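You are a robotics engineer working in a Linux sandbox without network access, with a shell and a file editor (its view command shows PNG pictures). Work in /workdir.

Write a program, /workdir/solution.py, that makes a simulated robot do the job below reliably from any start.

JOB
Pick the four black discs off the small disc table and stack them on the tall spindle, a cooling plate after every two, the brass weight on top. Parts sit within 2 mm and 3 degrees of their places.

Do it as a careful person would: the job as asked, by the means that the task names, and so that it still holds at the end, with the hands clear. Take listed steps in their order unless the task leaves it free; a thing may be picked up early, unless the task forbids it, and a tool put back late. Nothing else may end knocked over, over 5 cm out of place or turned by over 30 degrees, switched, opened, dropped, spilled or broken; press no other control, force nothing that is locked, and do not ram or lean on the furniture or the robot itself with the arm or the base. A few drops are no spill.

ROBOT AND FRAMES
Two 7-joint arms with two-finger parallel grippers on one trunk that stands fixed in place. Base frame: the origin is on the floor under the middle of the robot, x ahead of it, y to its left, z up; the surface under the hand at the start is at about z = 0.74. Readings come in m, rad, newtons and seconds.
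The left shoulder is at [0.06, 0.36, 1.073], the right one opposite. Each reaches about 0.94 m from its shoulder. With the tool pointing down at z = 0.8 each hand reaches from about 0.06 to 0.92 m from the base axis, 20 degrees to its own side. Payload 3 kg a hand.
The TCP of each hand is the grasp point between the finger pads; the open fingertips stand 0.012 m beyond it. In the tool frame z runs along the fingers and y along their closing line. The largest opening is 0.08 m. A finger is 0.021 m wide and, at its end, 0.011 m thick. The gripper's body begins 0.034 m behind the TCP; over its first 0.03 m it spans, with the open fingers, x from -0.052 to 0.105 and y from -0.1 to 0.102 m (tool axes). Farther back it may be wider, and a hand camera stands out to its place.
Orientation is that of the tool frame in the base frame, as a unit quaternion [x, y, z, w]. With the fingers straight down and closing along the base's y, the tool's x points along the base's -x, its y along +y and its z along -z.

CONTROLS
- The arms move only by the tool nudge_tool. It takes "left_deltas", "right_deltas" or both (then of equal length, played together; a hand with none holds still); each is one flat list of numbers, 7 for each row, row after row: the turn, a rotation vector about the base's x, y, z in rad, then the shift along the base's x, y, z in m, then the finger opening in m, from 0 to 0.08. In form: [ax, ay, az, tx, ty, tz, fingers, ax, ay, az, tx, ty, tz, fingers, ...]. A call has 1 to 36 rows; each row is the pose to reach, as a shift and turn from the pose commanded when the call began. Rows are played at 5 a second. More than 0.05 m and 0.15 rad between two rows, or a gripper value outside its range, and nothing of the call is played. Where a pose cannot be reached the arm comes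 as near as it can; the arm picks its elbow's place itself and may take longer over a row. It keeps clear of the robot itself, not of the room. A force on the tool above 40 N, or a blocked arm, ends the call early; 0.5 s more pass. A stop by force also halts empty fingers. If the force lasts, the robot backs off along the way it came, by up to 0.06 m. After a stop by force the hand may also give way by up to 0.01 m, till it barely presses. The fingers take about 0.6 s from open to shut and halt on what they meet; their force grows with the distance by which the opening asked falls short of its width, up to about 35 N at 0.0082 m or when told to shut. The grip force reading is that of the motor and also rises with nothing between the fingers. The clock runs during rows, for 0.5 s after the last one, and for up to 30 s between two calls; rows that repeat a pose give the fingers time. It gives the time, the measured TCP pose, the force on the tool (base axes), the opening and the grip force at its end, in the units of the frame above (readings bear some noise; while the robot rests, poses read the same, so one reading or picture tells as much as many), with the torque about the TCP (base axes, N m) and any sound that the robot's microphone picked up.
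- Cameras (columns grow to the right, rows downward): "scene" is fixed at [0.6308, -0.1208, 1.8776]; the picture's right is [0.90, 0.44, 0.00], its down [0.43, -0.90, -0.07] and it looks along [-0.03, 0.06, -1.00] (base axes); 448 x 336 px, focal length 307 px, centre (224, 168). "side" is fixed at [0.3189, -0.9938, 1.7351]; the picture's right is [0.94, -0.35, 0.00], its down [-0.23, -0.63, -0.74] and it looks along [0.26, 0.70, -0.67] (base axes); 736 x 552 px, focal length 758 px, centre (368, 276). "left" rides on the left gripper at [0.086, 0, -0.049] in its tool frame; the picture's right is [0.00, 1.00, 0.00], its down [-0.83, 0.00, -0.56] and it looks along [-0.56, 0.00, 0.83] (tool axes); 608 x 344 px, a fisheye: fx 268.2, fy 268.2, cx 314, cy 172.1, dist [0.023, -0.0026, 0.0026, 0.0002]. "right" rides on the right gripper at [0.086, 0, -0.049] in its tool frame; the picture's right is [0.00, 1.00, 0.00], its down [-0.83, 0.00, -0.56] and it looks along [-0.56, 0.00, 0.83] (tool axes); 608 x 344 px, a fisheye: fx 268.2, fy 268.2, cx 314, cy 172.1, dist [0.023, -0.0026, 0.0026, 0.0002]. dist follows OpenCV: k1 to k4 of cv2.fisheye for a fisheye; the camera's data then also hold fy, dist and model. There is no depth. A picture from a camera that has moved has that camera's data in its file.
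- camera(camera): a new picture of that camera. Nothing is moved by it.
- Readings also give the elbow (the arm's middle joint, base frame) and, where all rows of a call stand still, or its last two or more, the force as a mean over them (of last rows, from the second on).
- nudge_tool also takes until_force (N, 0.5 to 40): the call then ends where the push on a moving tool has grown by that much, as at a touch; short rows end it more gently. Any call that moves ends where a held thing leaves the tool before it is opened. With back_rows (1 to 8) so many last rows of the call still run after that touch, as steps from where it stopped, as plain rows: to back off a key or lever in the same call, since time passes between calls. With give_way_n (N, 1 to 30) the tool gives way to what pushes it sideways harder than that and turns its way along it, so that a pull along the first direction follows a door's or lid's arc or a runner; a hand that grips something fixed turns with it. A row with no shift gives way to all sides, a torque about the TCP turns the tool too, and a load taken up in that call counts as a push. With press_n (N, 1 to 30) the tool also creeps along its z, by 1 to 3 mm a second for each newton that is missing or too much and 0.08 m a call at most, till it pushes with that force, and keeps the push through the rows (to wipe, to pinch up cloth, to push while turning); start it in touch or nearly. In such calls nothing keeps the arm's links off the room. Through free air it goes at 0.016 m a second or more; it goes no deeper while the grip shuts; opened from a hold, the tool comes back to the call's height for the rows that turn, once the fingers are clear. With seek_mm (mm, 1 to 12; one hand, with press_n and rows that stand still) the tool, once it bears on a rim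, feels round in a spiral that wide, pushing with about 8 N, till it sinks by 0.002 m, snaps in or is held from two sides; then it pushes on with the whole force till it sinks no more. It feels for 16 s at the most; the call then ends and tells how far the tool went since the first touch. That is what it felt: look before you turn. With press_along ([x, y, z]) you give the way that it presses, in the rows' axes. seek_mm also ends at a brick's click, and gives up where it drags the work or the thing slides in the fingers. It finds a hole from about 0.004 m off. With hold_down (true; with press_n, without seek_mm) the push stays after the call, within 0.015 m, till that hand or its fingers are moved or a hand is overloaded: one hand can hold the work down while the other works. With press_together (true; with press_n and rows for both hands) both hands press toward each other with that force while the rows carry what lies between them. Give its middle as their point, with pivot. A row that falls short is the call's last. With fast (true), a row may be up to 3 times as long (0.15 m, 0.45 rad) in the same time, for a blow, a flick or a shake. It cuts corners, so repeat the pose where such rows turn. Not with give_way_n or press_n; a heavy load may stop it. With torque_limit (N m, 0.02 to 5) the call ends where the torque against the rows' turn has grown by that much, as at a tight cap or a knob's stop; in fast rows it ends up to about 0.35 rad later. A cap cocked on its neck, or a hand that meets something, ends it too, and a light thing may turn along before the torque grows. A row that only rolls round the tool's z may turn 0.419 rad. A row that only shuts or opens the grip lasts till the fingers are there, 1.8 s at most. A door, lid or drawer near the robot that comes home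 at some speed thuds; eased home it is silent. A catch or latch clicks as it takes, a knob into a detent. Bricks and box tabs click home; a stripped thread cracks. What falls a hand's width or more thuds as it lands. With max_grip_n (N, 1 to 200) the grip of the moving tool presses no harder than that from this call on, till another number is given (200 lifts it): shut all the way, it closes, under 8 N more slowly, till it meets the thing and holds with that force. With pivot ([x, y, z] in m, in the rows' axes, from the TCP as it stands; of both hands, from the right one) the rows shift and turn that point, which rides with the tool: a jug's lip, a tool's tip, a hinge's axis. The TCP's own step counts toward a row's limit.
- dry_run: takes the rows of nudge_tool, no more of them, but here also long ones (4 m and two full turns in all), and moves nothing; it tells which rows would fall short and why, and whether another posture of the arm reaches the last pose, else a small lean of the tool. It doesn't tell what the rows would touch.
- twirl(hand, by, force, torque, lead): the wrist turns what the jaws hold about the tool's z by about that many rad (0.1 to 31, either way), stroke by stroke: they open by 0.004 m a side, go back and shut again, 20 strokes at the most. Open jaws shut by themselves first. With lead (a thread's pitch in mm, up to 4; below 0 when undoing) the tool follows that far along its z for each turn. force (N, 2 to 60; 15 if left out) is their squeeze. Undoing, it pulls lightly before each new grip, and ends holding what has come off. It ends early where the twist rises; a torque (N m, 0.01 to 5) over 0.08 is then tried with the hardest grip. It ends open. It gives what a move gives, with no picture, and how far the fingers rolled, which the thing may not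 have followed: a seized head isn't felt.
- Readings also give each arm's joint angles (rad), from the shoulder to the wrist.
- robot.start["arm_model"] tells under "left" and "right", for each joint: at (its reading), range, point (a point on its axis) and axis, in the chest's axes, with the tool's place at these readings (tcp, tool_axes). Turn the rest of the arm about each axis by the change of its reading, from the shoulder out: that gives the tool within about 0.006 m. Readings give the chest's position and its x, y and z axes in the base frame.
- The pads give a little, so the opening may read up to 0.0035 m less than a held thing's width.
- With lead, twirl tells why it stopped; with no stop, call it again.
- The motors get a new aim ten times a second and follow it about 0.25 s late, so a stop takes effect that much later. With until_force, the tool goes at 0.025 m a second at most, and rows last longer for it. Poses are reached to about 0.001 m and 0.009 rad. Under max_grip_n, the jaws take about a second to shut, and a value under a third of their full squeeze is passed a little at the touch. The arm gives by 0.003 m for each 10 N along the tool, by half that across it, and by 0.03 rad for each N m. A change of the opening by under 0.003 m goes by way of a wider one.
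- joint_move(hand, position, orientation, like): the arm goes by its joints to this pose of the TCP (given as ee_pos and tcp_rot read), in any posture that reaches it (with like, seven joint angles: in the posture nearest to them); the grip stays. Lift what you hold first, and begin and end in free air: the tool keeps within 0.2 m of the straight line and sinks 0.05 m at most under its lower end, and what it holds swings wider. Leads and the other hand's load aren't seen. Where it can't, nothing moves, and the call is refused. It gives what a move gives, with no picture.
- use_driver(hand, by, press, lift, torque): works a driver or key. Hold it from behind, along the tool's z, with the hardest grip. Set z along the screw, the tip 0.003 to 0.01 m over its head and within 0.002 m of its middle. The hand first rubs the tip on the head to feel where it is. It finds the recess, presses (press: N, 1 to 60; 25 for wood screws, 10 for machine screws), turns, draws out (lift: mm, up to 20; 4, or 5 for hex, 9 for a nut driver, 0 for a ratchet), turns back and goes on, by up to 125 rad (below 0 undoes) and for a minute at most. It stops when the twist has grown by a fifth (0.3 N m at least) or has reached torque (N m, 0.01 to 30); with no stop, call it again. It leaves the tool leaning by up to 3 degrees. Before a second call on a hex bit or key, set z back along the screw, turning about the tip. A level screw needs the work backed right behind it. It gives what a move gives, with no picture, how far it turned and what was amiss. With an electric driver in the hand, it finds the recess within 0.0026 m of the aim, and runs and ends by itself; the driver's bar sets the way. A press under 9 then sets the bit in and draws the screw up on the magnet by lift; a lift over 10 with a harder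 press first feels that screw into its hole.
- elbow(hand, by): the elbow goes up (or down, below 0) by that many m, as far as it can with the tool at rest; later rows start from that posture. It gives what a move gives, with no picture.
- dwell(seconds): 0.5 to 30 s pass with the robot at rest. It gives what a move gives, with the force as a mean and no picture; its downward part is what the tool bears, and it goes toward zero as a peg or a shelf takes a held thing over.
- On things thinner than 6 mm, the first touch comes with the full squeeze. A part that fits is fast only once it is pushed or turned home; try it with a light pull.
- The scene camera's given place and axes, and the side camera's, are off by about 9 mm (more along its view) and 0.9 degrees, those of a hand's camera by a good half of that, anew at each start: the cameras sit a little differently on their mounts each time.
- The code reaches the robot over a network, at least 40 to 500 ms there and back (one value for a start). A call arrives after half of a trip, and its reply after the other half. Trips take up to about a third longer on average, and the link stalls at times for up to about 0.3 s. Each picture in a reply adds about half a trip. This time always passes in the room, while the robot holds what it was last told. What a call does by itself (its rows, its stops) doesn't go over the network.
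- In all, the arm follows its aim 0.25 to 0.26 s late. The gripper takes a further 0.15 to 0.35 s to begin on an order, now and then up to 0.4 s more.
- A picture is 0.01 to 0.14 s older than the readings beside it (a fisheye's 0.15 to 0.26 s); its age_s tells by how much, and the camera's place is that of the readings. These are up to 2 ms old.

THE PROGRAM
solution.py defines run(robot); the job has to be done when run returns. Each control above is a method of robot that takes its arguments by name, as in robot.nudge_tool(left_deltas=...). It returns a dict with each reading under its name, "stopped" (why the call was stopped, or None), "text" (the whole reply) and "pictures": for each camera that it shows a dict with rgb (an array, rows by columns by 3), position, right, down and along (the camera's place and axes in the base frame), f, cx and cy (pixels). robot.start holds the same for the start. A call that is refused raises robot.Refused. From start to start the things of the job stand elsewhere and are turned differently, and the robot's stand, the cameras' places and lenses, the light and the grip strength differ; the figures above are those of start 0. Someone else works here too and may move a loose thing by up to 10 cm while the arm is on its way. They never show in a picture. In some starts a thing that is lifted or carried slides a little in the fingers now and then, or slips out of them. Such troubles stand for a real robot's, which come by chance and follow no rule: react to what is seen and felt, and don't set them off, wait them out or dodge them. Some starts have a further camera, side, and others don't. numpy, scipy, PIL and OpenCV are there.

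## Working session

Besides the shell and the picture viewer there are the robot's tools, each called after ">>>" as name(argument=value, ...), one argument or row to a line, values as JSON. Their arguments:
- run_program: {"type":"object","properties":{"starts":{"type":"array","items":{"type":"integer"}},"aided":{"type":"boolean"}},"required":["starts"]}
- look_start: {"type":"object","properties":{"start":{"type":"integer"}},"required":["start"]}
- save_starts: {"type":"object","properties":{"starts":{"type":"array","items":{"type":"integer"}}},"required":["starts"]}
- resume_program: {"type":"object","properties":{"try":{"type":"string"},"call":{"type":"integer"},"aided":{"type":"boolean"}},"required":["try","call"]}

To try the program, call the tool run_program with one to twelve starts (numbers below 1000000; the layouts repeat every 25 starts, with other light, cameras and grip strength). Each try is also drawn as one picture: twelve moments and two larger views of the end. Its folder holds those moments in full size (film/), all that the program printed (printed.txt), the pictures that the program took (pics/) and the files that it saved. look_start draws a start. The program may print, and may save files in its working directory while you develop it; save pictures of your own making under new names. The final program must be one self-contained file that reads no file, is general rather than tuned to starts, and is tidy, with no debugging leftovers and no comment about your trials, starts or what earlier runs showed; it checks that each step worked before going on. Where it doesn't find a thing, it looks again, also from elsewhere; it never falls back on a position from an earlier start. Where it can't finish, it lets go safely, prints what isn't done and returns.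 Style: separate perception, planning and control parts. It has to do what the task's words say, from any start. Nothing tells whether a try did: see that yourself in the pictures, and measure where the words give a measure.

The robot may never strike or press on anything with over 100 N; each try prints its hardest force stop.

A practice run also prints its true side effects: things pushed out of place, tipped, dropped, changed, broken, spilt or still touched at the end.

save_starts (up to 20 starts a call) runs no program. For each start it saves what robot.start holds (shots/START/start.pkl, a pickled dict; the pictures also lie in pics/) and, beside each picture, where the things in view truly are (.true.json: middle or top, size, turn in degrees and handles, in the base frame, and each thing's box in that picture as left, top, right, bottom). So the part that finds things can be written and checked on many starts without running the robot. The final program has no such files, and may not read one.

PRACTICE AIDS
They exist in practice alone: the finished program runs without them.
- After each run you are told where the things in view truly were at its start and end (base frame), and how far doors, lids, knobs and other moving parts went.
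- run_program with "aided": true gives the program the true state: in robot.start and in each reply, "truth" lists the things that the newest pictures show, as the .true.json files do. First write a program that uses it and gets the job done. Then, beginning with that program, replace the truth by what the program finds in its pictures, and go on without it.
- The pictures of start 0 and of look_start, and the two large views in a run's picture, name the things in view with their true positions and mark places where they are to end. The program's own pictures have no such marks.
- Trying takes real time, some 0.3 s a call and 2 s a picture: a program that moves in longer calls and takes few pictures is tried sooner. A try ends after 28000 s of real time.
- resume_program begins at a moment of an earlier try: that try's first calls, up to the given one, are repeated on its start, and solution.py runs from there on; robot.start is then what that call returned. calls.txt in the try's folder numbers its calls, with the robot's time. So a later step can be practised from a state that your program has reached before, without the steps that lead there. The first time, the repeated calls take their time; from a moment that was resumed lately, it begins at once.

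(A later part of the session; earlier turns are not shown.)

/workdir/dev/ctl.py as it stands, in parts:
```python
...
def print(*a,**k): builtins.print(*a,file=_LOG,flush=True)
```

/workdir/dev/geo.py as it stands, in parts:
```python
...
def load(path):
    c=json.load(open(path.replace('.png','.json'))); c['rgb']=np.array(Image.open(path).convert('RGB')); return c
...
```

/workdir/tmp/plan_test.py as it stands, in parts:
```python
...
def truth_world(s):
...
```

```bash
cd /workdir && ls -la . src dev tmp | head -80 && cat src/0_head.py
```

```text
.:
total 44
drwxr-xr-x  9 agent agent 4096 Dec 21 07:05 .
drwxr-xr-x 22 root  root  4096 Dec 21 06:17 ..
drwxr-xr-x  2 agent agent 4096 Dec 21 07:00 dev
drwxr-xr-x  2 agent agent 4096 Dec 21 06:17 pics
drwxr-xr-x 11 agent agent 4096 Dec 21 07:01 runs
drwxr-xr-x 42 agent agent 4096 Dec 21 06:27 shots
-rw-r--r--  1 agent agent 5432 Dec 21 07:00 solution.py
drwxr-xr-x  2 agent agent 4096 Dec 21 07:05 src
drwxr-xr-x  3 agent agent 4096 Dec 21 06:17 start0
drwxr-xr-x  2 agent agent 4096 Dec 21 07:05 tmp

dev:
total 28
drwxr-xr-x 2 agent agent 4096 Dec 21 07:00 .
drwxr-xr-x 9 agent agent 4096 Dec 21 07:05 ..
-rw-r--r-- 1 agent agent 3080 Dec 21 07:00 ctl.py
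-rw-r--r-- 1 agent agent 3505 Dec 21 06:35 geo.py
-rw-r--r-- 1 agent agent 1540 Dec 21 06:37 kin.py
-rwxr-xr-x 1 agent agent  245 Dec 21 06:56 lg.sh
-rwxr-xr-x 1 agent agent   64 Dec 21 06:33 mk.sh

src:
total 28
drwxr-xr-x 2 agent agent  4096 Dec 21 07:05 .
drwxr-xr-x 9 agent agent  4096 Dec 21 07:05 ..
-rw-r--r-- 1 agent agent  2283 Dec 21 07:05 0_head.py
-rw-r--r-- 1 agent agent 14695 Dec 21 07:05 2_planning.py

tmp:
total 8332
drwxr-xr-x 2 agent agent    4096 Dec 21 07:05 .
drwxr-xr-x 9 agent agent    4096 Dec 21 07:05 ..
-rw-r--r-- 1 agent agent    1161 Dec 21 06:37 a.py
-rw-r--r-- 1 agent agent     728 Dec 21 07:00 b.py
-rw-r--r-- 1 agent agent  786831 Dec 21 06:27 card.png
-rw-r--r-- 1 agent agent 5023340 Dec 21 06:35 cs.pkl
-rw-r--r-- 1 agent agent     746 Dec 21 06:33 e1.py
-rw-r--r-- 1 agent agent     833 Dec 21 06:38 e2.py
-rw-r--r-- 1 agent agent    3256 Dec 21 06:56 e3.py
-rw-r--r-- 1 agent agent     812 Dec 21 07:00 e4.py
-rw-r--r-- 1 agent agent     491 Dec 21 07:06 o1
-rw-r--r-- 1 agent agent     489 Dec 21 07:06 o2
-rw-r--r-- 1 agent agent    1492 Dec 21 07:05 plan_test.py
-rw-r--r-- 1 agent agent 1523438 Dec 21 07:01 s.png
-rw-r--r-- 1 agent agent 1143752 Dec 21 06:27 z.png
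"""Stack four discs, two cooling plates and the brass weight on the tall spindle.

The flat parts are wider than the gripper opens, so each is pinched at its rim,
threaded onto the spindle nearly level, and then guided down the shaft with its
rim held loosely between the fingers. The weight is taken by its collar from above.
"""
import itertools
import math
from collections import namedtuple
from dataclasses import dataclass, field

import cv2
import numpy as np
from scipy.ndimage import gaussian_filter, map_coordinates
from scipy.optimize import least_squares
from scipy.spatial.transform import Rotation

# Sizes in metres; heights are above the bench top.
Kind = namedtuple("Kind", "name radius thickness")
DISC = Kind("black disc", 0.0875, 0.0017)
PLATE = Kind("cooling plate", 0.089, 0.003)
ORDER = (DISC, DISC, PLATE, DISC, DISC, PLATE)
HOLE_RADIUS = 0.0185
SHOULDER_RADIUS, SHOULDER_HEIGHT, PEG_RADIUS, PEG_HEIGHT = 0.034, 0.072, 0.014, 0.080
TABLE_RADIUS, TABLE_UNDERSIDE, TABLE_HEIGHT, HUB_RADIUS, HUB_HEIGHT = 0.19, 0.012, 0.026, 0.023, 0.031
BASE_RADIUS, BASE_HEIGHT, PLATFORM_RADIUS, PLATFORM_HEIGHT = 0.072, 0.008, 0.052, 0.034
SHAFT_RADIUS, SHAFT_HEIGHT, TIP_RADIUS, TIP_HEIGHT = 0.0177, 0.088, 0.006, 0.109
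FLANGE_RADIUS, FLANGE_HEIGHT, COLLAR_RADIUS, COLLAR_HEIGHT, BORE_RADIUS = 0.04, 0.006, 0.027, 0.034, 0.019
FINGERTIP = 0.012
BENCH = 0.74
HANDS = ("left", "right")
UP = np.array([0.0, 0.0, 1.0])


class Failure(Exception):
    """The job cannot go on."""


@dataclass(eq=False)
class Part:
    kind: Kind
    xy: np.ndarray


@dataclass
class World:
    """What is known of the bench and the things on it."""
    spindle: np.ndarray
    table: np.ndarray
    pegs: list
    waiting: list
    weight: np.ndarray = None
    stacked: list = field(default_factory=list)

    @property
    def stack_top(self):
        return BENCH + PLATFORM_HEIGHT + sum(kind.thickness for kind in self.stacked)


def point(xy, z):
    return np.array([xy[0], xy[1], z])


def direction(degrees):
    return np.array([math.cos(math.radians(degrees)), math.sin(math.radians(degrees)), 0.0])


def rotation_between(before, after):
    return Rotation.from_matrix(after @ before.T).as_rotvec()


def rotation_by(vector):
    return cv2.Rodrigues(np.asarray(vector, float))[0]
```

```bash
cd /workdir && cat src/2_planning.py
```

```text
# ----------------------------------------------------------------------------
# Planning
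# ----------------------------------------------------------------------------

Pose = namedtuple("Pose", "position axes opening")
CARRY_HEIGHT = BENCH + 0.21
THREAD_PITCH = 10
MIN_CLEARANCE = 0.004
MIN_JOINT_MARGIN = 0.12


def interpolate(a, b, count):
    """The poses that lead from a to b in equal steps, b included."""
    turn = rotation_between(a.axes, b.axes)
    return [Pose(a.position + f * (b.position - a.position), rotation_by(f * turn) @ a.axes,
                 a.opening + f * (b.opening - a.opening)) for f in np.arange(1, count + 1) / count]


def subdivide(poses, step, turn):
    """The path through the poses, without the first, in steps no longer than those given."""
    path = []
    for a, b in zip(poses, poses[1:]):
        count = max(np.linalg.norm(b.position - a.position) / step,
                    np.linalg.norm(rotation_between(a.axes, b.axes)) / turn, 1)
        path += interpolate(a, b, math.ceil(count - 1e-6))
    return path


def shifted(pose, by):
    return pose._replace(position=pose.position + by)


def at_height(pose, z):
    return pose._replace(position=point(pose.position, z))


def upright_axes(heading, pitch=90):
    """Tool axes with the fingers closing horizontally and the camera looking along the heading."""
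    z = direction(heading) * math.cos(math.radians(pitch)) - UP * math.sin(math.radians(pitch))
    y = direction(heading + 90)
    return np.column_stack([np.cross(y, z), y, z])


class Kinematics:
    """One arm's joints, from the robot's own description of them."""

    def __init__(self, start, hand):
        model = start["arm_model"][hand]
        origin, chest = np.array(start["chest position"]), np.array(start["chest axes"]).T
        self.reference = np.array(model["at"])
        self.low, self.high = np.array(model["range"]).T
        self.points = origin + np.array(model["point"]) @ chest.T
        self.axes = np.array(model["axis"]) @ chest.T
        self.axes /= np.linalg.norm(self.axes, axis=1)[:, None]
        self.tcp = origin + chest @ model["tcp"]
        self.tool = Rotation.from_matrix(chest @ np.array(model["tool_axes"]).T).as_matrix()

    def forward(self, joints):
        """TCP, tool axes, and a point and the direction of each joint's axis."""
        turn, shift = np.eye(3), np.zeros(3)
        points, axes = np.empty((7, 3)), np.empty((7, 3))
        for i, angle in enumerate(joints - self.reference):
            points[i], axes[i] = turn @ self.points[i] + shift, turn @ self.axes[i]
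            turn = turn @ rotation_by(angle * self.axes[i])
            shift = points[i] - turn @ self.points[i]
        return turn @ self.tcp + shift, turn @ self.tool, points, axes

    def margin(self, joints):
        return min((joints - self.low).min(), (self.high - joints).min())

    def solve(self, pose, joints, settle=25):
        """Joint angles for a pose, found from those given and away from the limits; or None."""
        joints = np.array(joints, float)
        for step in range(settle + 15):
            position, axes, points, joint_axes = self.forward(joints)
            turn = cv2.Rodrigues(pose.axes @ axes.T)[0].ravel()
            error = np.r_[pose.position - position, 0.3 * turn]
            if step >= settle and np.abs(error).max() < 2e-4:
                return joints
            jacobian = np.vstack([np.cross(joint_axes, position - points).T, 0.3 * joint_axes.T])
            change = jacobian.T @ np.linalg.solve(jacobian @ jacobian.T + 1e-4 * np.eye(6), error)
            if step < settle:
                push = (joints - self.low + 0.1) ** -3.0 - (self.high - joints + 0.1) ** -3.0
                push[2] -= 4 * joints[2]
                free = np.linalg.svd(jacobian)[2][-1]
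                change += free * np.clip(0.03 * free @ push, -0.1, 0.1)
            joints = np.clip(joints + change / max(1, np.abs(change).max() / 0.4), self.low, self.high)
        return None

    def postures(self, pose):
        """Elbow-up solutions with the wrist bent either way, the freest first."""
        found = []
        offset = pose.position - self.points[0]
        swing = math.atan2(offset[1], offset[0]) * np.sign(self.axes[0, 2])
        middle = (self.low[6] + self.high[6]) / 2
        for bend, roll in itertools.product((-1.5, 1.5), (-1.5, 1.5)):
            joints = self.solve(pose, [swing, 0.5, 0, 2.0, bend, 1.0, middle + roll])
            if joints is None or self.forward(joints)[2][3, 2] < self.points[0, 2] + 0.05:
                continue
            if all(np.abs(joints - other).max() > 0.7 for other in found):
                found.append(joints)
        return sorted(found, key=self.margin, reverse=True)

    def follow(self, poses, joints):
        """Joint angles along a path that begins near those given; None if it breaks off."""
        track = []
        for pose in poses:
            joints = self.solve(pose, joints, settle=3)
            if joints is None or self.margin(joints) < MIN_JOINT_MARGIN:
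                return None
            track.append(joints)
        return track

    def wrist_spheres(self, joints):
        """Centres and radii of spheres that enclose the wrist and the forearm."""
        _, axes, points, joint_axes = self.forward(joints)
        elbow, wrist = points[3], points[4]
        back = wrist + np.outer([-0.05, 0.05], joint_axes[5])
        last = points[6] + axes[:, 2] * ((wrist - points[6]) @ axes[:, 2])
        centres = np.vstack([back, last + np.outer([-0.03, 0.02, 0.07], axes[:, 2]),
                             wrist + np.outer([0.25, 0.5], elbow - wrist)])
        return centres, np.array([0.062, 0.062, 0.055, 0.055, 0.055, 0.1, 0.08])


def box_points(low, high, spacing):
    """Points on the surface of a box."""
    ticks = [np.linspace(a, b, math.ceil((b - a) / spacing) + 1) for a, b in zip(low, high)]
    grid = np.array(list(itertools.product(*ticks)))
    return grid[(np.isclose(grid, low) | np.isclose(grid, high)).any(axis=1)]


HAND_POINTS = np.vstack([
    box_points((-0.032, -0.102, -0.1), (0.032, 0.102, -0.034), 0.022),
    box_points((-0.035, -0.106, -0.165), (0.035, 0.106, -0.1), 0.04),
    box_points((0.066, -0.022, -0.08), (0.108, 0.022, -0.028), 0.026),
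    box_points((0.03, -0.01, -0.11), (0.075, 0.01, -0.06), 0.026)])
FINGER_POINTS = np.array([(x, y, z) for x in (-0.0105, 0.0105) for y, z in (
    (0, FINGERTIP), (0.011, FINGERTIP), (0.013, -0.006), (0.02, -0.02), (0.026, -0.034))])


def obstacles(world, without=None):
    """The things on the bench as upright cylinders: rows of x, y, radius, bottom, top."""
    rows = [(*world.table, TABLE_RADIUS, TABLE_UNDERSIDE, TABLE_HEIGHT),
            (*world.table, HUB_RADIUS, 0, HUB_HEIGHT),
            (*world.spindle, BASE_RADIUS, 0, BASE_HEIGHT),
            (*world.spindle, PLATFORM_RADIUS, 0, PLATFORM_HEIGHT),
            (*world.spindle, SHAFT_RADIUS, 0, TIP_HEIGHT)]
    rows += [(*(world.spindle + (0, side * 0.08)), 0.014, 0, BASE_HEIGHT) for side in (-1, 1)]
    for peg in world.pegs:
        rows += [(*peg, SHOULDER_RADIUS, SHOULDER_HEIGHT - 0.012, SHOULDER_HEIGHT),
                 (*peg, HOLE_RADIUS, 0, PEG_HEIGHT)]
    rows += [(*part.xy, part.kind.radius, SHOULDER_HEIGHT, SHOULDER_HEIGHT + part.kind.thickness)
             for part in world.waiting if part is not without]
    if world.stacked and without != "stack":
        rows.append((*world.spindle, PLATE.radius, PLATFORM_HEIGHT, world.stack_top - BENCH))
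    if world.weight is not None and without != "weight":
        rows += [(*world.weight, FLANGE_RADIUS, 0, FLANGE_HEIGHT),
                 (*world.weight, COLLAR_RADIUS, 0, COLLAR_HEIGHT)]
    return np.array(rows) + (0, 0, 0, BENCH, BENCH)


def distances(points, cylinders, slack=0.005):
    """Distance from each point to the nearest cylinder, whose radius is widened by the slack."""
    x, y, radius, bottom, top = cylinders.T
    across = np.hypot(points[:, :1] - x, points[:, 1:2] - y) - radius - slack
    above = np.maximum(points[:, 2:] - top, bottom - points[:, 2:])
    outside = np.hypot(np.maximum(across, 0), np.maximum(above, 0))
    return (outside + np.minimum(np.maximum(across, above), 0)).min(axis=1)


def hand_clearance(poses, cylinders, slack=0.005):
    """Least distance between the cylinders and the hand on its way through the poses."""
    points = []
    for pose in [poses[0]] + subdivide(poses, 0.02, 0.2):
        finger = FINGER_POINTS + (0, pose.opening / 2, 0)
        points.append(np.vstack([HAND_POINTS, finger, finger * (1, -1, 1)]) @ pose.axes.T + pose.position)
    points = np.vstack(points)
    points = points[points[:, 2] < cylinders[:, 4].max() + 0.03]
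    return min(distances(points, cylinders, slack).min(initial=1.0), 0.03)


def arm_clearance(kinematics, track, cylinders):
    centres, radii = map(np.concatenate, zip(*map(kinematics.wrist_spheres, track)))
    return (np.minimum(distances(centres, cylinders), centres[:, 2] - BENCH) - radii).min()


@dataclass
class RimGrip:
    """A hand that points at a flat part's middle, with one finger above its rim and one below."""
    kind: Kind
    xy: np.ndarray
    heading: float
    side: int

    def pose(self, pitch, opening, inside, z, finger, along):
        """The pose that puts a point of a finger's pad at a height, so far inside the rim.

        finger is 1 for the upper one and -1 for the lower; along is measured from the TCP.
        """
        forward, tilt = direction(self.heading), math.radians(pitch)
        tool_z = forward * math.cos(tilt) - UP * math.sin(tilt)
        upward = forward * math.sin(tilt) + UP * math.cos(tilt)
        axes = np.column_stack([np.cross(self.side * upward, tool_z), self.side * upward, tool_z])
        target = point(self.xy, z) - (self.kind.radius - inside) * forward
        return Pose(target - finger * opening / 2 * upward - along * tool_z, axes, opening)

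    def picking(self, style):
        """Poses above the rim, beside it and around it; then shut, off the peg and raised."""
        pitch, opening, along = style
        under = BENCH + SHOULDER_HEIGHT - 0.004
        beside = self.pose(pitch, opening, -0.028, under, -1, along)
        around = self.pose(pitch, opening, 0, under, -1, along)
        free = self.pose(20, 0, 0.016, BENCH + SHOULDER_HEIGHT + 0.046, 1, 0)
        return [at_height(beside, CARRY_HEIGHT), beside, around,
                around._replace(opening=0), free, at_height(free, CARRY_HEIGHT)]

    def threading(self, centre_in_tool=None):
        """Poses that hold the part high above the spindle, over its tip and on its shaft."""
        pose = self.pose(THREAD_PITCH, 0, 0, 0, 1, 0)
        if centre_in_tool is None:
            centre_in_tool = np.array([0, 0, self.kind.radius - 0.012])
        pose = pose._replace(position=point(self.xy, 0) - pose.axes @ centre_in_tool)
        return [at_height(pose, CARRY_HEIGHT), shifted(pose, UP * (BENCH + TIP_HEIGHT + 0.012)),
                at_height(pose, BENCH + 0.097)]

    def lowering(self, top):
        """Poses that guide the loose rim down onto a stack, slip off it and smooth it down."""
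        steps = ((30, 0.02, 0.022, BENCH + 0.085), (50, 0.024, 0.025, top + 0.026),
                 (52, 0.024, 0.013, top + 0.02), (54, 0.024, 0.013, top + self.kind.thickness + 0.006))
        return [self.pose(pitch, opening, inside, z, 1, FINGERTIP) for pitch, opening, inside, z in steps]

    def leaving(self, top):
        clear = self.pose(50, 0.024, -0.015, top + 0.035, 1, FINGERTIP)
        return [clear, at_height(clear, CARRY_HEIGHT)]


# Pitch, opening and the rim's place along the lower pad. A flat hand strains the part least;
# a steep one keeps the gripper's body above the disc table.
PICK_STYLES = ((25, 0.046, -0.008), (45, 0.04, 0.0))
Transfer = namedtuple("Transfer", "hand part style source target posture")


def facing(kinematics, xy):
    offset = xy - kinematics.points[0, :2]
    return math.degrees(math.atan2(offset[1], offset[0]))


def grip_options(kinematics, kind, xy, side, bend, path_of, cylinders, count=3):
    """The best headings to one side of the arm's own direction, as (score, grip, posture)."""
    clear = []
    for turn in range(15, 106, 6):
        grip = RimGrip(kind, xy, facing(kinematics, xy) + bend * turn, side)
        clearance = hand_clearance(path_of(grip), cylinders)
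        if clearance >= MIN_CLEARANCE:
            clear.append((min(clearance, 0.015) / 0.015 - abs(turn - 60) / 150, grip))
    options = []
    for score, grip in sorted(clear, key=lambda option: -option[0]):
        path = path_of(grip)
        for posture in kinematics.postures(path[0]):
            track = kinematics.follow(subdivide(path, 0.08, 0.3), posture)
            if track and arm_clearance(kinematics, track, cylinders) > 0:
                margin = min(map(kinematics.margin, track))
                options.append((score + min(margin, 0.5) / 0.5, grip, posture))
                break
        if len(options) == count:
            break
    return options


def placing_path(grip, top):
    return grip.threading() + grip.lowering(top) + grip.leaving(top)


def plan_transfers(world, kind, arms):
    """Yield ways to bring a waiting part of this kind to the spindle, the best first."""
    top, candidates = world.stack_top, []
    for (hand, kinematics), side, bend in itertools.product(arms.items(), (1, -1), (1, -1)):
        targets = grip_options(kinematics, kind, world.spindle, side, bend,
                               lambda grip: placing_path(grip, top), obstacles(world, "stack"))
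        parts = [part for part in world.waiting if part.kind is kind and targets
                 and np.linalg.norm(part.xy - kinematics.points[0, :2]) < 0.97]
        for part, style in itertools.product(parts, PICK_STYLES):
            sources = grip_options(kinematics, kind, part.xy, side, bend,
                                   lambda grip: grip.picking(style), obstacles(world, part))
            for (a, source, posture), (b, target, _) in itertools.product(sources, targets):
                score = min(a, b) + 0.3 * (a + b) - style[0] / 200
                candidates.append((score, Transfer(hand, part, style, source, target, posture)))
    for _, transfer in sorted(candidates, key=lambda candidate: -candidate[0]):
        picking, placing = transfer.source.picking(transfer.style), placing_path(transfer.target, top)
        if (arms[transfer.hand].follow(subdivide(picking + placing, 0.08, 0.3), transfer.posture)
                and hand_clearance([picking[-1], placing[0]], obstacles(world, transfer.part)) > 0.005):
            yield transfer
```

```bash
cd /workdir && cat dev/ctl.py dev/geo.py tmp/e3.py tmp/plan_test.py dev/mk.sh dev/lg.sh
```

```text
import numpy as np, pickle, math
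from scipy.spatial.transform import Rotation as Rot
np.set_printoptions(precision=4,suppress=True,linewidth=200)
def tool_R(heading,pitch,roll):
    """z along heading, pitched down; roll 0: tool x (camera) below, y horizontal"""
    h,p=np.radians(heading),np.radians(pitch)
    z=np.array([np.cos(h)*np.cos(p),np.sin(h)*np.cos(p),-np.sin(p)])
    y=np.array([-np.sin(h),np.cos(h),0]); x=np.cross(y,z)
    return np.c_[x,y,z]@Rot.from_euler('z',roll,degrees=True).as_matrix()
class Bot:
    def __init__(s,robot):
        s.r=robot; s.last=robot.start; s.truth=robot.start.get('truth')
        s.open={h:min(0.08,robot.start[h+'_opening']) for h in('left','right')}
        s.cmd={h:s.pose(h) for h in('left','right')}
    def pose(s,h): return np.array(s.last[h+'_ee_pos']),Rot.from_quat(s.last[h+'_tcp_rot']).as_matrix()
    def take(s,r):
        if 'left_ee_pos' in r: s.last=r
        if r.get('truth'): s.truth=r['truth']
        if r.get('stopped'): print('STOPPED',r['stopped'])
        for l in r['text'].split('\n'):
            if not l.startswith(('stops so','stopped','time','left_','right_','chest','taken','left joints','right joints')): print('  >>',l)
        return r
    def path(s,h,wps,step=0.04,ang=0.12,**kw):
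        p,R=s.cmd[h]; o=s.open[h]; seq=[]
        for w in wps:
            p1=p if w[0] is None else np.array(w[0],float); R1=R if w[1] is None else w[1]; o1=o if len(w)<3 or w[2] is None else w[2]
            rv=Rot.from_matrix(R1@R.T).as_rotvec()
            n=max(1,math.ceil(np.linalg.norm(p1-p)/step),math.ceil(np.linalg.norm(rv)/ang),w[3] if len(w)>3 else 1)
            for k in range(1,n+1): seq.append((p+(p1-p)*k/n,Rot.from_rotvec(rv*k/n).as_matrix()@R,o+(o1-o)*k/n))
            p,R,o=p1,R1,o1
        for i in range(0,len(seq),36):
            p0,R0=s.cmd[h]; rows=[]
            for p,R,o in seq[i:i+36]: rows+=[*Rot.from_matrix(R@R0.T).as_rotvec(),*(p-p0),min(.08,max(0,o))]
            r=s.take(s.r.nudge_tool(**{h+'_deltas':[float(v) for v in rows]},**kw))
            s.open[h]=o
            s.cmd[h]=(p,R)
            if r['stopped']: s.cmd[h]=s.pose(h); break
        pm,Rm=s.pose(h)
        print(h,'t',r['time'],'at',pm,'err',np.round(1e3*(pm-p),1),round(np.degrees(Rot.from_matrix(Rm@R.T).magnitude()),1),'F',r[h+'_contact_force'],'T',r[h+'_torque'],'op',r[h+'_opening'],r[h+'_finger_force'],'q',np.round(r[h+'_joint angles'],2))
        return r
    def go(s,h,p=None,R=None,o=None,n=1,**kw): return s.path(h,[(p,R,o,n)],**kw)
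    def jmove(s,h,p,R,like=None):
        kw={} if like is None else {'like':[float(v) for v in like]}
        r=s.take(s.r.joint_move(hand=h,position=[float(v) for v in p],orientation=[float(v) for v in Rot.from_matrix(R).as_quat()],**kw))
        s.cmd[h]=(np.array(p),R)
        print(h,'jmove t',r['time'],s.pose(h)[0],'q',np.round(r[h+'_joint angles'],2),'elbow',r[h+'_elbow']); return r
    def cam(s,c): return s.take(s.r.camera(camera=c))['pictures'][c]
_LOG=open('log.txt','w')
import builtins
def print(*a,**k): builtins.print(*a,file=_LOG,flush=True)
import numpy as np, json, pickle, cv2
from PIL import Image
def cam_R(c): return np.array([c['right'],c['down'],c['along']],float)
def project(c,P):
    P=np.atleast_2d(P); X=(P-np.array(c['position']))@cam_R(c).T
    if c.get('model')=='fisheye':
        r=np.hypot(X[:,0],X[:,1]); th=np.arctan2(r,X[:,2]); k=c['dist']
        td=th*(1+k[0]*th**2+k[1]*th**4+k[2]*th**6+k[3]*th**8); s=td/np.maximum(r,1e-12)
        return np.c_[c['cx']+c['f']*X[:,0]*s,c['cy']+c['fy']*X[:,1]*s]
    return np.c_[c['cx']+c['f']*X[:,0]/X[:,2],c['cy']+c['f']*X[:,1]/X[:,2]]
def rays(c,uv):
    uv=np.atleast_2d(np.array(uv,float))
    x=(uv[:,0]-c['cx'])/c['f']; y=(uv[:,1]-c['cy'])/c.get('fy',c['f'])
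    if c.get('model')=='fisheye':
        td=np.hypot(x,y); k=c['dist']; th=td.copy()
        for _ in range(8): th=td/(1+k[0]*th**2+k[1]*th**4+k[2]*th**6+k[3]*th**8)
        s=np.sin(th)/np.maximum(td,1e-12); d=np.c_[x*s,y*s,np.cos(th)]
    else:
        d=np.c_[x,y,np.ones(len(x))]; d/=np.linalg.norm(d,axis=1)[:,None]
    return d@cam_R(c)
def onz(c,uv,z):
    d=rays(c,uv); p=np.array(c['position']); return p+d*((z-p[2])/d[:,2])[:,None]
def tri(obs):
    A=np.zeros((3,3)); b=np.zeros(3)
    for c,uv in obs:
        d=rays(c,uv)[0]; M=np.eye(3)-np.outer(d,d); A+=M; b+=M@np.array(c['position'])
    return np.linalg.solve(A,b)
def load(path):
    c=json.load(open(path.replace('.png','.json'))); c['rgb']=np.array(Image.open(path).convert('RGB')); return c
def ortho(c,z,x0,x1,y0,y1,res=0.001):
    xs=np.arange(x1,x0,-res); ys=np.arange(y1,y0,-res)
    Y,X=np.meshgrid(ys,xs); P=np.c_[X.ravel(),Y.ravel(),np.full(X.size,z)]
    uv=project(c,P).astype(np.float32)
    return cv2.remap(c['rgb'],uv[:,0].reshape(X.shape),uv[:,1].reshape(X.shape),cv2.INTER_CUBIC)
def sheet(ims,cols,path,scale=1.0):
    ims=[np.array(Image.open(i).convert('RGB')) if isinstance(i,str) else i for i in ims]
    h=max(i.shape[0] for i in ims); w=max(i.shape[1] for i in ims); rows=-(-len(ims)//cols)
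    S=np.zeros((h*rows,w*cols,3),np.uint8)
    for k,i in enumerate(ims): S[k//cols*h:k//cols*h+i.shape[0],k%cols*w:k%cols*w+i.shape[1]]=i
    if scale!=1: S=cv2.resize(S,None,fx=scale,fy=scale,interpolation=cv2.INTER_AREA if scale<1 else cv2.INTER_CUBIC)
    Image.fromarray(S).save(path)
from scipy.ndimage import map_coordinates, gaussian_filter
from scipy.spatial.transform import Rotation as Rot
from scipy.optimize import least_squares
def corrected(c,m):
    d=dict(c); R=cam_R(c); d['position']=np.array(c['position'])+m[:3]@R
    R2=Rot.from_rotvec(m[3:]).as_matrix().T@R; d['right'],d['down'],d['along']=R2; return d
def circ(ctr,r,n=90):
    a=np.arange(n)*2*np.pi/n; return np.array(ctr)+r*np.c_[np.cos(a),np.sin(a),0*a]
def edges(c,ctr,r,w=6,n=90,thr=4):
    g=gaussian_filter(c['rgb'].astype(float).mean(2),0.7)
    uv=project(c,circ(ctr,r,n)); t=np.roll(uv,-1,0)-np.roll(uv,1,0); nn=np.c_[t[:,1],-t[:,0]]; nn/=np.linalg.norm(nn,axis=1)[:,None]
    s=np.arange(-w,w+.01,.25); P=uv[:,None]+nn[:,None]*s[None,:,None]
    v=map_coordinates(g,[P[...,1],P[...,0]],order=3,cval=np.nan); d=np.abs(np.gradient(v,axis=1))*4
    ok=np.isfinite(d).all(1); d=np.nan_to_num(d); k=d.argmax(1); ok&=(d.max(1)>thr)&(k>0)&(k<len(s)-1)
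    return P[np.arange(n),k][ok]
def resid(c,uv,ctr,r):
    p=onz(c,uv,ctr[2]); d=p-ctr; q=np.array(ctr)+d/np.linalg.norm(d,axis=1)[:,None]*r
    t=np.c_[-d[:,1],d[:,0],0*d[:,0]]; a=project(c,q); b=project(c,q+t*1e-3)-a; b/=np.linalg.norm(b,axis=1)[:,None]
    e=uv-a; return e[:,0]*b[:,1]-e[:,1]*b[:,0]
def U(hd): return np.array([np.cos(np.radians(hd)),np.sin(np.radians(hd)),0])
def pad_pose(c,hd,roll,pitch,dist,z,op,zp=-0.004):
    R=tool_R(hd,pitch,roll)
    P=np.r_[c[:2],z]-dist*U(hd); up=R[:,1]*np.sign(R[2,1])
    return P+up*op/2-R[:,2]*zp,R,op
def find(b,name,near):
    ts=[t for t in b.truth if t['name']==name]
    return min(ts,key=lambda t:np.linalg.norm(np.array(t['centre'])-near)) if ts else None
def show(b,h,name,near):
    t=find(b,name,near); p,R=b.pose(h)
    if t: print('   TRUTH',t['centre'],'tilt',t['tilt'],t['foot_top_z'],'in tool',R.T@(np.array(t['centre'])-p))
def transfer(b,K,h,name,c,Rd,hd,hs,roll,S,top,seed,first,pics=(),th=30,zt=0.831):
    def tr():
        p,R=b.pose(h); show(b,h,name,p+0.08*R[:,2]+[0,0,0.3])
        for k in pics: b.cam(k)
    t=np.radians(th); op=2*(zt-0.808)/np.cos(t)
    pre=pad_pose(c,hd,roll,th,Rd+0.03,0.92,op)
    if first:
        q,e=K[h].ik(pre[0],pre[1],seed,80,0.02); print('ik',q,e)
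        b.jmove(h,pre[0],pre[1],q)
    b.path(h,[pre,pad_pose(c,hd,roll,th,Rd+0.03,0.808,op)])
    b.path(h,[pad_pose(c,hd,roll,th,Rd,0.808,op,-0.008)+(3,)]); tr()
    b.go(h,o=0); tr()
    p,R=b.cmd[h]
    b.go(h,p+[0,0,0.02],tool_R(hd,min(th,20),roll),n=3); tr()
    b.go(h,p+[0,0,0.045],n=3)
    b.path(h,[(np.r_[p[:2],0.93],None,0,3),(None,tool_R(hd,14,roll))]); b.cam('scene'); tr()
    p,R=b.pose(h); t=find(b,name,p+0.08*R[:,2]); off=R.T@(np.array(t['centre'])-p)
    if np.linalg.norm(off)>0.1: print('LOST'); b.go(h,o=0.08); return
    R=tool_R(hs,10,roll)
    b.path(h,[(np.r_[S,0.91]-R@off,R),(np.r_[S,0.86]-R@off,R,0,3)],step=0.03); tr()
    t=find(b,name,np.r_[S,0.86]); S2=S+(S-t['centre'][:2])
    b.path(h,[(np.r_[S2,0.86]-R@off,R,0,1)]); tr()
    b.path(h,[(np.r_[S2,0.823]-R@off,R,0,6)],until_force=6); tr()
    def tip(a,z,pitch,op):
        R=tool_R(hs,pitch,roll); up=R[:,1]*np.sign(R[2,1])
        return np.r_[S2,z]-(Rd-a)*U(hs)-up*op/2-R[:,2]*0.012,R,op
    b.go(h,o=0.012); tr()
    b.path(h,[tip(0.022,0.825,30,0.02)+(4,)]); tr()
    for k in (1,2,3):
        f=k/3; b.path(h,[tip(0.022+0.003*f,0.825+f*(top+0.026-0.825),30+20*f,0.024)+(2,)]); tr()
    b.path(h,[tip(0.019,top+0.023,51,0.024)+(2,)]); tr()
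    b.path(h,[tip(0.013,top+0.02,52,0.024)+(2,)]); tr()
    b.path(h,[tip(0.013,top+0.009,53,0.024)+(3,)]); tr()
    b.path(h,[tip(-0.02,top+0.03,50,0.024),tip(-0.02,0.93,30,0.04)]); b.cam('scene'); print([(t['centre'],t['tilt']) for t in b.truth if np.linalg.norm(t['centre'][:2]-S)<0.05])
def run(robot):
    b=Bot(robot); st=robot.start
    K={h:Kin(st['arm_model'][h],np.array(st['chest position'])) for h in ('left','right')}
    S=np.array([.5785,-.145])
    b.go('right',[0.62,-0.42,0.95],tool_R(110,60,0))
    transfer(b,K,'left','black disc',np.array([.579,.077]),.0875,20,10,-90,S,.774,[0.9,0.6,0,2.2,-2.,0.9,-1.9],True,(),20,0.83)
    transfer(b,K,'left','black disc',np.array([.579,.284]),.0875,35,10,-90,S,.776,None,False)
    transfer(b,K,'left','black disc',np.array([.786,.284]),.0875,35,10,-90,S,.778,None,False,(),35,0.826)
    b.go('left',[0.5,0.2,1.05]); b.go('right',[0.62,-0.42,1.05],tool_R(60,60,0))
    transfer(b,K,'right','small cooling plate',np.array([.786,-.34]),.089,60,75,90,S,.780,[-0.03,0.25,-0.31,2.31,1.42,1.34,-0.95],True,(),20,0.83)
import sys,json,glob,pickle,time
exec(open('src/0_head.py').read()+open('src/2_planning.py').read())
st=pickle.load(open('runs/004_start0/start_full.pkl','rb'))
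arms={h:Kinematics(st,h) for h in HANDS}
def truth_world(s):
    th={}
    for f in glob.glob(f'shots/{s}/pics/*.true.json'):
        for t in json.load(open(f))['things']: th[(t['name'],tuple(t['centre']))]=t
    D=sorted([np.array(k[1][:2]) for k in th if k[0]=='black disc'],key=tuple); P=sorted([np.array(k[1][:2]) for k in th if 'plate' in k[0]],key=tuple)
    W=[np.array(k[1][:2]) for k in th if 'brass' in k[0]][0]
    parts=[Part(DISC,d) for d in D]+[Part(PLATE,p) for p in P]
    for p,n in zip(parts,'BADCFE'): p.n=n
    return World(D[0]+(-.0005,-.222),np.mean(D,0),D+P,parts,W)
if __name__=='__main__':
  for s in map(int,sys.argv[1:]):
    w=truth_world(s); out=[]; t0=time.time()
    for kind in ORDER:
        t=next(plan_transfers(w,kind,arms),None)
        if t is None: out.append('NONE'); break
        pk,pl=t.source.picking(t.style),placing_path(t.target,w.stack_top)
        tr=arms[t.hand].follow(subdivide(pk+pl,.08,.3),t.posture)
        out.append('%s%s%+d p%d %d>%d c%d/%d m%.1f'%(t.part.n,t.hand[0],t.source.side,t.style[0],t.source.heading,t.target.heading,1e3*hand_clearance(pk,obstacles(w,t.part)),1e3*hand_clearance(pl,obstacles(w,'stack')),min(map(arms[t.hand].margin,tr))))
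        w.waiting.remove(t.part); w.stacked.append(kind)
    print(s,'%.0fs'%(time.time()-t0),' | '.join(out),flush=True)
#!/bin/bash
cat /workdir/dev/ctl.py "$@" > /workdir/solution.py
#!/bin/bash
d=$(ls -d /workdir/runs/*|tail -1); sed -e 's/ q \[.*//; s/ T \[[^]]*\]//; s/TRUTH/ /; s/ err \[[^]]*\] [0-9.]*//; s/; the commanded pose.*//' $d/log.txt | tr '\n' '~' | sed 's/~   / /g' | tr '~' '\n' | sed 's/  */ /g' | cut -c1-200
```

View /workdir/start0/pics/000_side.png

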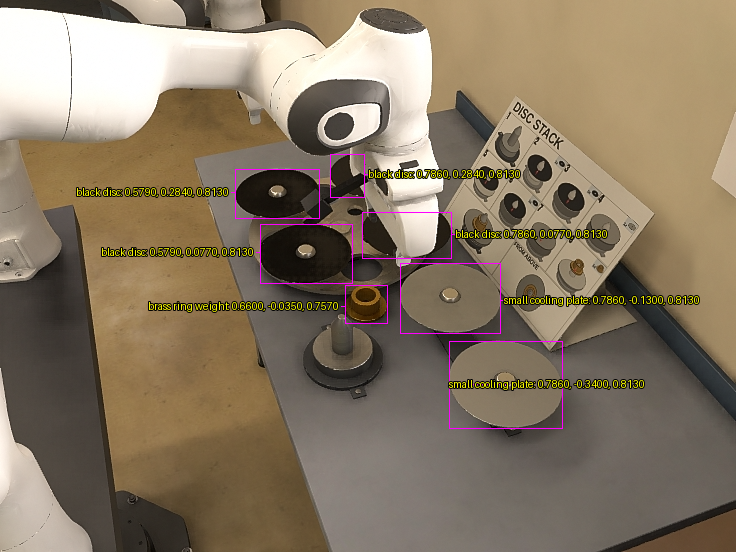

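```bash
cd /workdir && cat > tmp/lay.py <<'E'
import sys
exec(open('tmp/plan_test.py').read().split("if __name__")[0])
for s in range(25):
    try:
        w=truth_world(s)
        d=w.weight-w.spindle
        print(s,len(w.waiting),'S',np.round(w.spindle,3),'W-S',np.round(d,3),'dist %.3f ang %.0f'%(np.linalg.norm(d),np.degrees(np.arctan2(d[1],d[0]))),'tab %.3f'%np.linalg.norm(w.weight-w.table),'peg',np.round(sorted(np.linalg.norm(w.weight-p) for p in w.pegs)[:2],3))
    except Exception as e: print(s,'ERR',e)
E
python3 tmp/lay.py; cat shots/3/pics/000_scene.true.json | head -c 1500
```

```text
0 6 S [ 0.578 -0.145] W-S [0.082 0.11 ] dist 0.137 ang 53 tab 0.217 peg [0.138 0.158]
1 6 S [ 0.629 -0.046] W-S [ 0.116 -0.132] dist 0.176 ang -49 tab 0.458 peg [0.11  0.174]
2 6 S [ 0.529 -0.145] W-S [-0.067 -0.132] dist 0.148 ang -117 tab 0.488 peg [0.281 0.311]
3 6 S [ 0.629 -0.195] W-S [-0.001 -0.179] dist 0.179 ang -90 tab 0.515 peg [0.209 0.284]
4 6 S [ 0.529 -0.046] W-S [-0.089 -0.15 ] dist 0.174 ang -121 tab 0.513 peg [0.299 0.339]
5 6 S [ 0.629 -0.045] W-S [ 0.107 -0.311] dist 0.329 ang -71 tab 0.637 peg [0.153 0.341]
6 6 S [ 0.629 -0.045] W-S [-0.013 -0.174] dist 0.174 ang -94 tab 0.513 peg [0.221 0.29 ]
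7 6 S [ 0.529 -0.045] W-S [0.074 0.092] dist 0.118 ang 51 tab 0.235 peg [0.15  0.154]
8 6 S [ 0.529 -0.146] W-S [0.08  0.096] dist 0.125 ang 50 tab 0.231 peg [0.149 0.15 ]
9 6 S [ 0.529 -0.095] W-S [ 0.07 -0.24] dist 0.250 ang -74 tab 0.566 peg [0.144 0.289]
10 6 S [ 0.529 -0.196] W-S [ 0.039 -0.269] dist 0.272 ang -82 tab 0.598 peg [0.184 0.331]
11 6 S [ 0.578 -0.145] W-S [ 0.109 -0.204] dist 0.231 ang -62 tab 0.530 peg [0.099 0.24 ]
12 6 S [ 0.629 -0.045] W-S [ 0.017 -0.283] dist 0.284 ang -86 tab 0.615 peg [0.209 0.353]
13 6 S [ 0.529 -0.095] W-S [ 0.134 -0.091] dist 0.162 ang -34 tab 0.418 peg [0.127 0.129]
14 6 S [ 0.629 -0.045] W-S [ 0.044 -0.282] dist 0.285 ang -81 tab 0.610 peg [0.185 0.339]
15 6 S [ 0.529 -0.196] W-S [ 0.068 -0.286] dist 0.294 ang -77 tab 0.613 peg [0.167 0.332]
16 6 S [ 0.578 -0.145] W-S [-0.044 -0.147] dist 0.154 ang -107 tab 0.495 peg [0.257 0.3  ]
17 6 S [ 0.529 -0.045] W-S [ 0.087 -0.153] dist 0.176 ang -60 tab 0.479 peg [0.127 0.206]
18 6 S [ 0.529 -0.095] W-S [-0.022 -0.23 ] dist 0.231 ang -95 tab 0.570 peg [0.232 0.335]
19 6 S [ 0.529 -0.146] W-S [ 0.022 -0.191] dist 0.192 ang -83 tab 0.523 peg [0.185 0.278]
20 6 S [ 0.529 -0.045] W-S [-0.026 -0.19 ] dist 0.192 ang -98 tab 0.532 peg [0.233 0.31 ]
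21 6 S [ 0.529 -0.095] W-S [ 0.022 -0.166] dist 0.168 ang -82 tab 0.498 peg [0.187 0.259]
22 6 S [ 0.578 -0.046] W-S [ 0.079 -0.188] dist 0.204 ang -67 tab 0.514 peg [0.129 0.241]
23 6 S [ 0.529 -0.196] W-S [0.142 0.09 ] dist 0.169 ang 32 tab 0.239 peg [0.098 0.147]
24 6 S [0.529 0.005] W-S [-0.039 -0.156] dist 0.161 ang -104 tab 0.502 peg [0.249 0.3  ]
{"time_s": 0.0, "things": [{"name": "black disc", "centre": [0.629, 0.234, 0.813], "size": [0.175, 0.175, 0.002], "yaw": -90.0, "tilt": 0, "foot_top_z": [0.812, 0.814], "box": [303, 192, 364, 252]}, {"name": "black disc", "centre": [0.629, 0.027, 0.813], "size": [0.175, 0.175, 0.002], "yaw": -90.0, "tilt": 0, "foot_top_z": [0.812, 0.814], "box": [240, 160, 299, 218]}, {"name": "small cooling plate", "centre": [0.836, -0.18, 0.813], "size": [0.178, 0.178, 0.003], "yaw": -90.0, "tilt": 0, "foot_top_z": [0.812, 0.815], "box": [144, 188, 205, 249]}, {"name": "black disc", "centre": [0.836, 0.234, 0.813], "size": [0.175, 0.175, 0.002], "yaw": -90.0, "tilt": 0, "foot_top_z": [0.812, 0.814], "box": [272, 255, 335, 322]}, {"name": "black disc", "centre": [0.836, 0.027, 0.813], "size": [0.175, 0.175, 0.002], "yaw": -90.0, "tilt": 0, "foot_top_z": [0.812, 0.814], "box": [206, 221, 268, 284]}, {"name": "small cooling plate", "centre": [0.836, -0.39, 0.813], "size": [0.178, 0.178, 0.003], "yaw": -90.0, "tilt": 0, "foot_top_z": [0.812, 0.815], "box": [83, 156, 143, 215]}, {"name": "brass ring weight", "centre": [0.628, -0.374, 0.757], "size": [0.08, 0.08, 0.034], "yaw": 96.0, "tilt": 0, "foot_top_z": [0.74, 0.774], "box": [145, 125, 170, 149]}]}
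```

```bash
cd /workdir && grep -h ">>\|STOPPED" runs/0*/log.txt | cut -c1-330 | sort | uniq -c | sort -rn | head -20; python3 - <<'E'
import json,glob
zs=set()
for f in glob.glob('/workdir/shots/*/pics/*.true.json'):
    for t in json.load(open(f))['things']: zs.add((t['name'],t['centre'][2],tuple(t['size'])))
print(zs)
E
```

```text
     97   >> stops so far: 1, the hardest at 40 N
      2 STOPPED stopped in row 11 (left hand): the force on the tool passed its limit at 40 N (the readings are from after the stop); the commanded pose is now the measured one
      2   >> stops so far: 2, the hardest at 43 N
      2   >> stopped in row 11 (left hand): the force on the tool passed its limit at 40 N (the readings are from after the stop); the commanded pose is now the measured one
      1 STOPPED stopped in row 6 (right hand): the force on the tool passed its limit at 43 N (the readings are from after the stop); the commanded pose is now the measured one
      1 STOPPED stopped in row 6 (left hand): the force on the tool changed by as much as was asked; the commanded pose now lies on the row's line, as far along as the tool got
      1 STOPPED stopped in row 15 (left hand): the force on the tool passed its limit at 40 N (the readings are from after the stop); the commanded pose is now the measured one
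      1   >> stopped in row 6 (right hand): the force on the tool passed its limit at 43 N (the readings are from after the stop); the commanded pose is now the measured one
{('leaflet', 0.873, (0.42, 0.193, 0.265)), ('black disc', 0.813, (0.175, 0.175, 0.002)), ('small cooling plate', 0.813, (0.178, 0.178, 0.003)), ('brass ring weight', 0.757, (0.08, 0.08, 0.034))}
```

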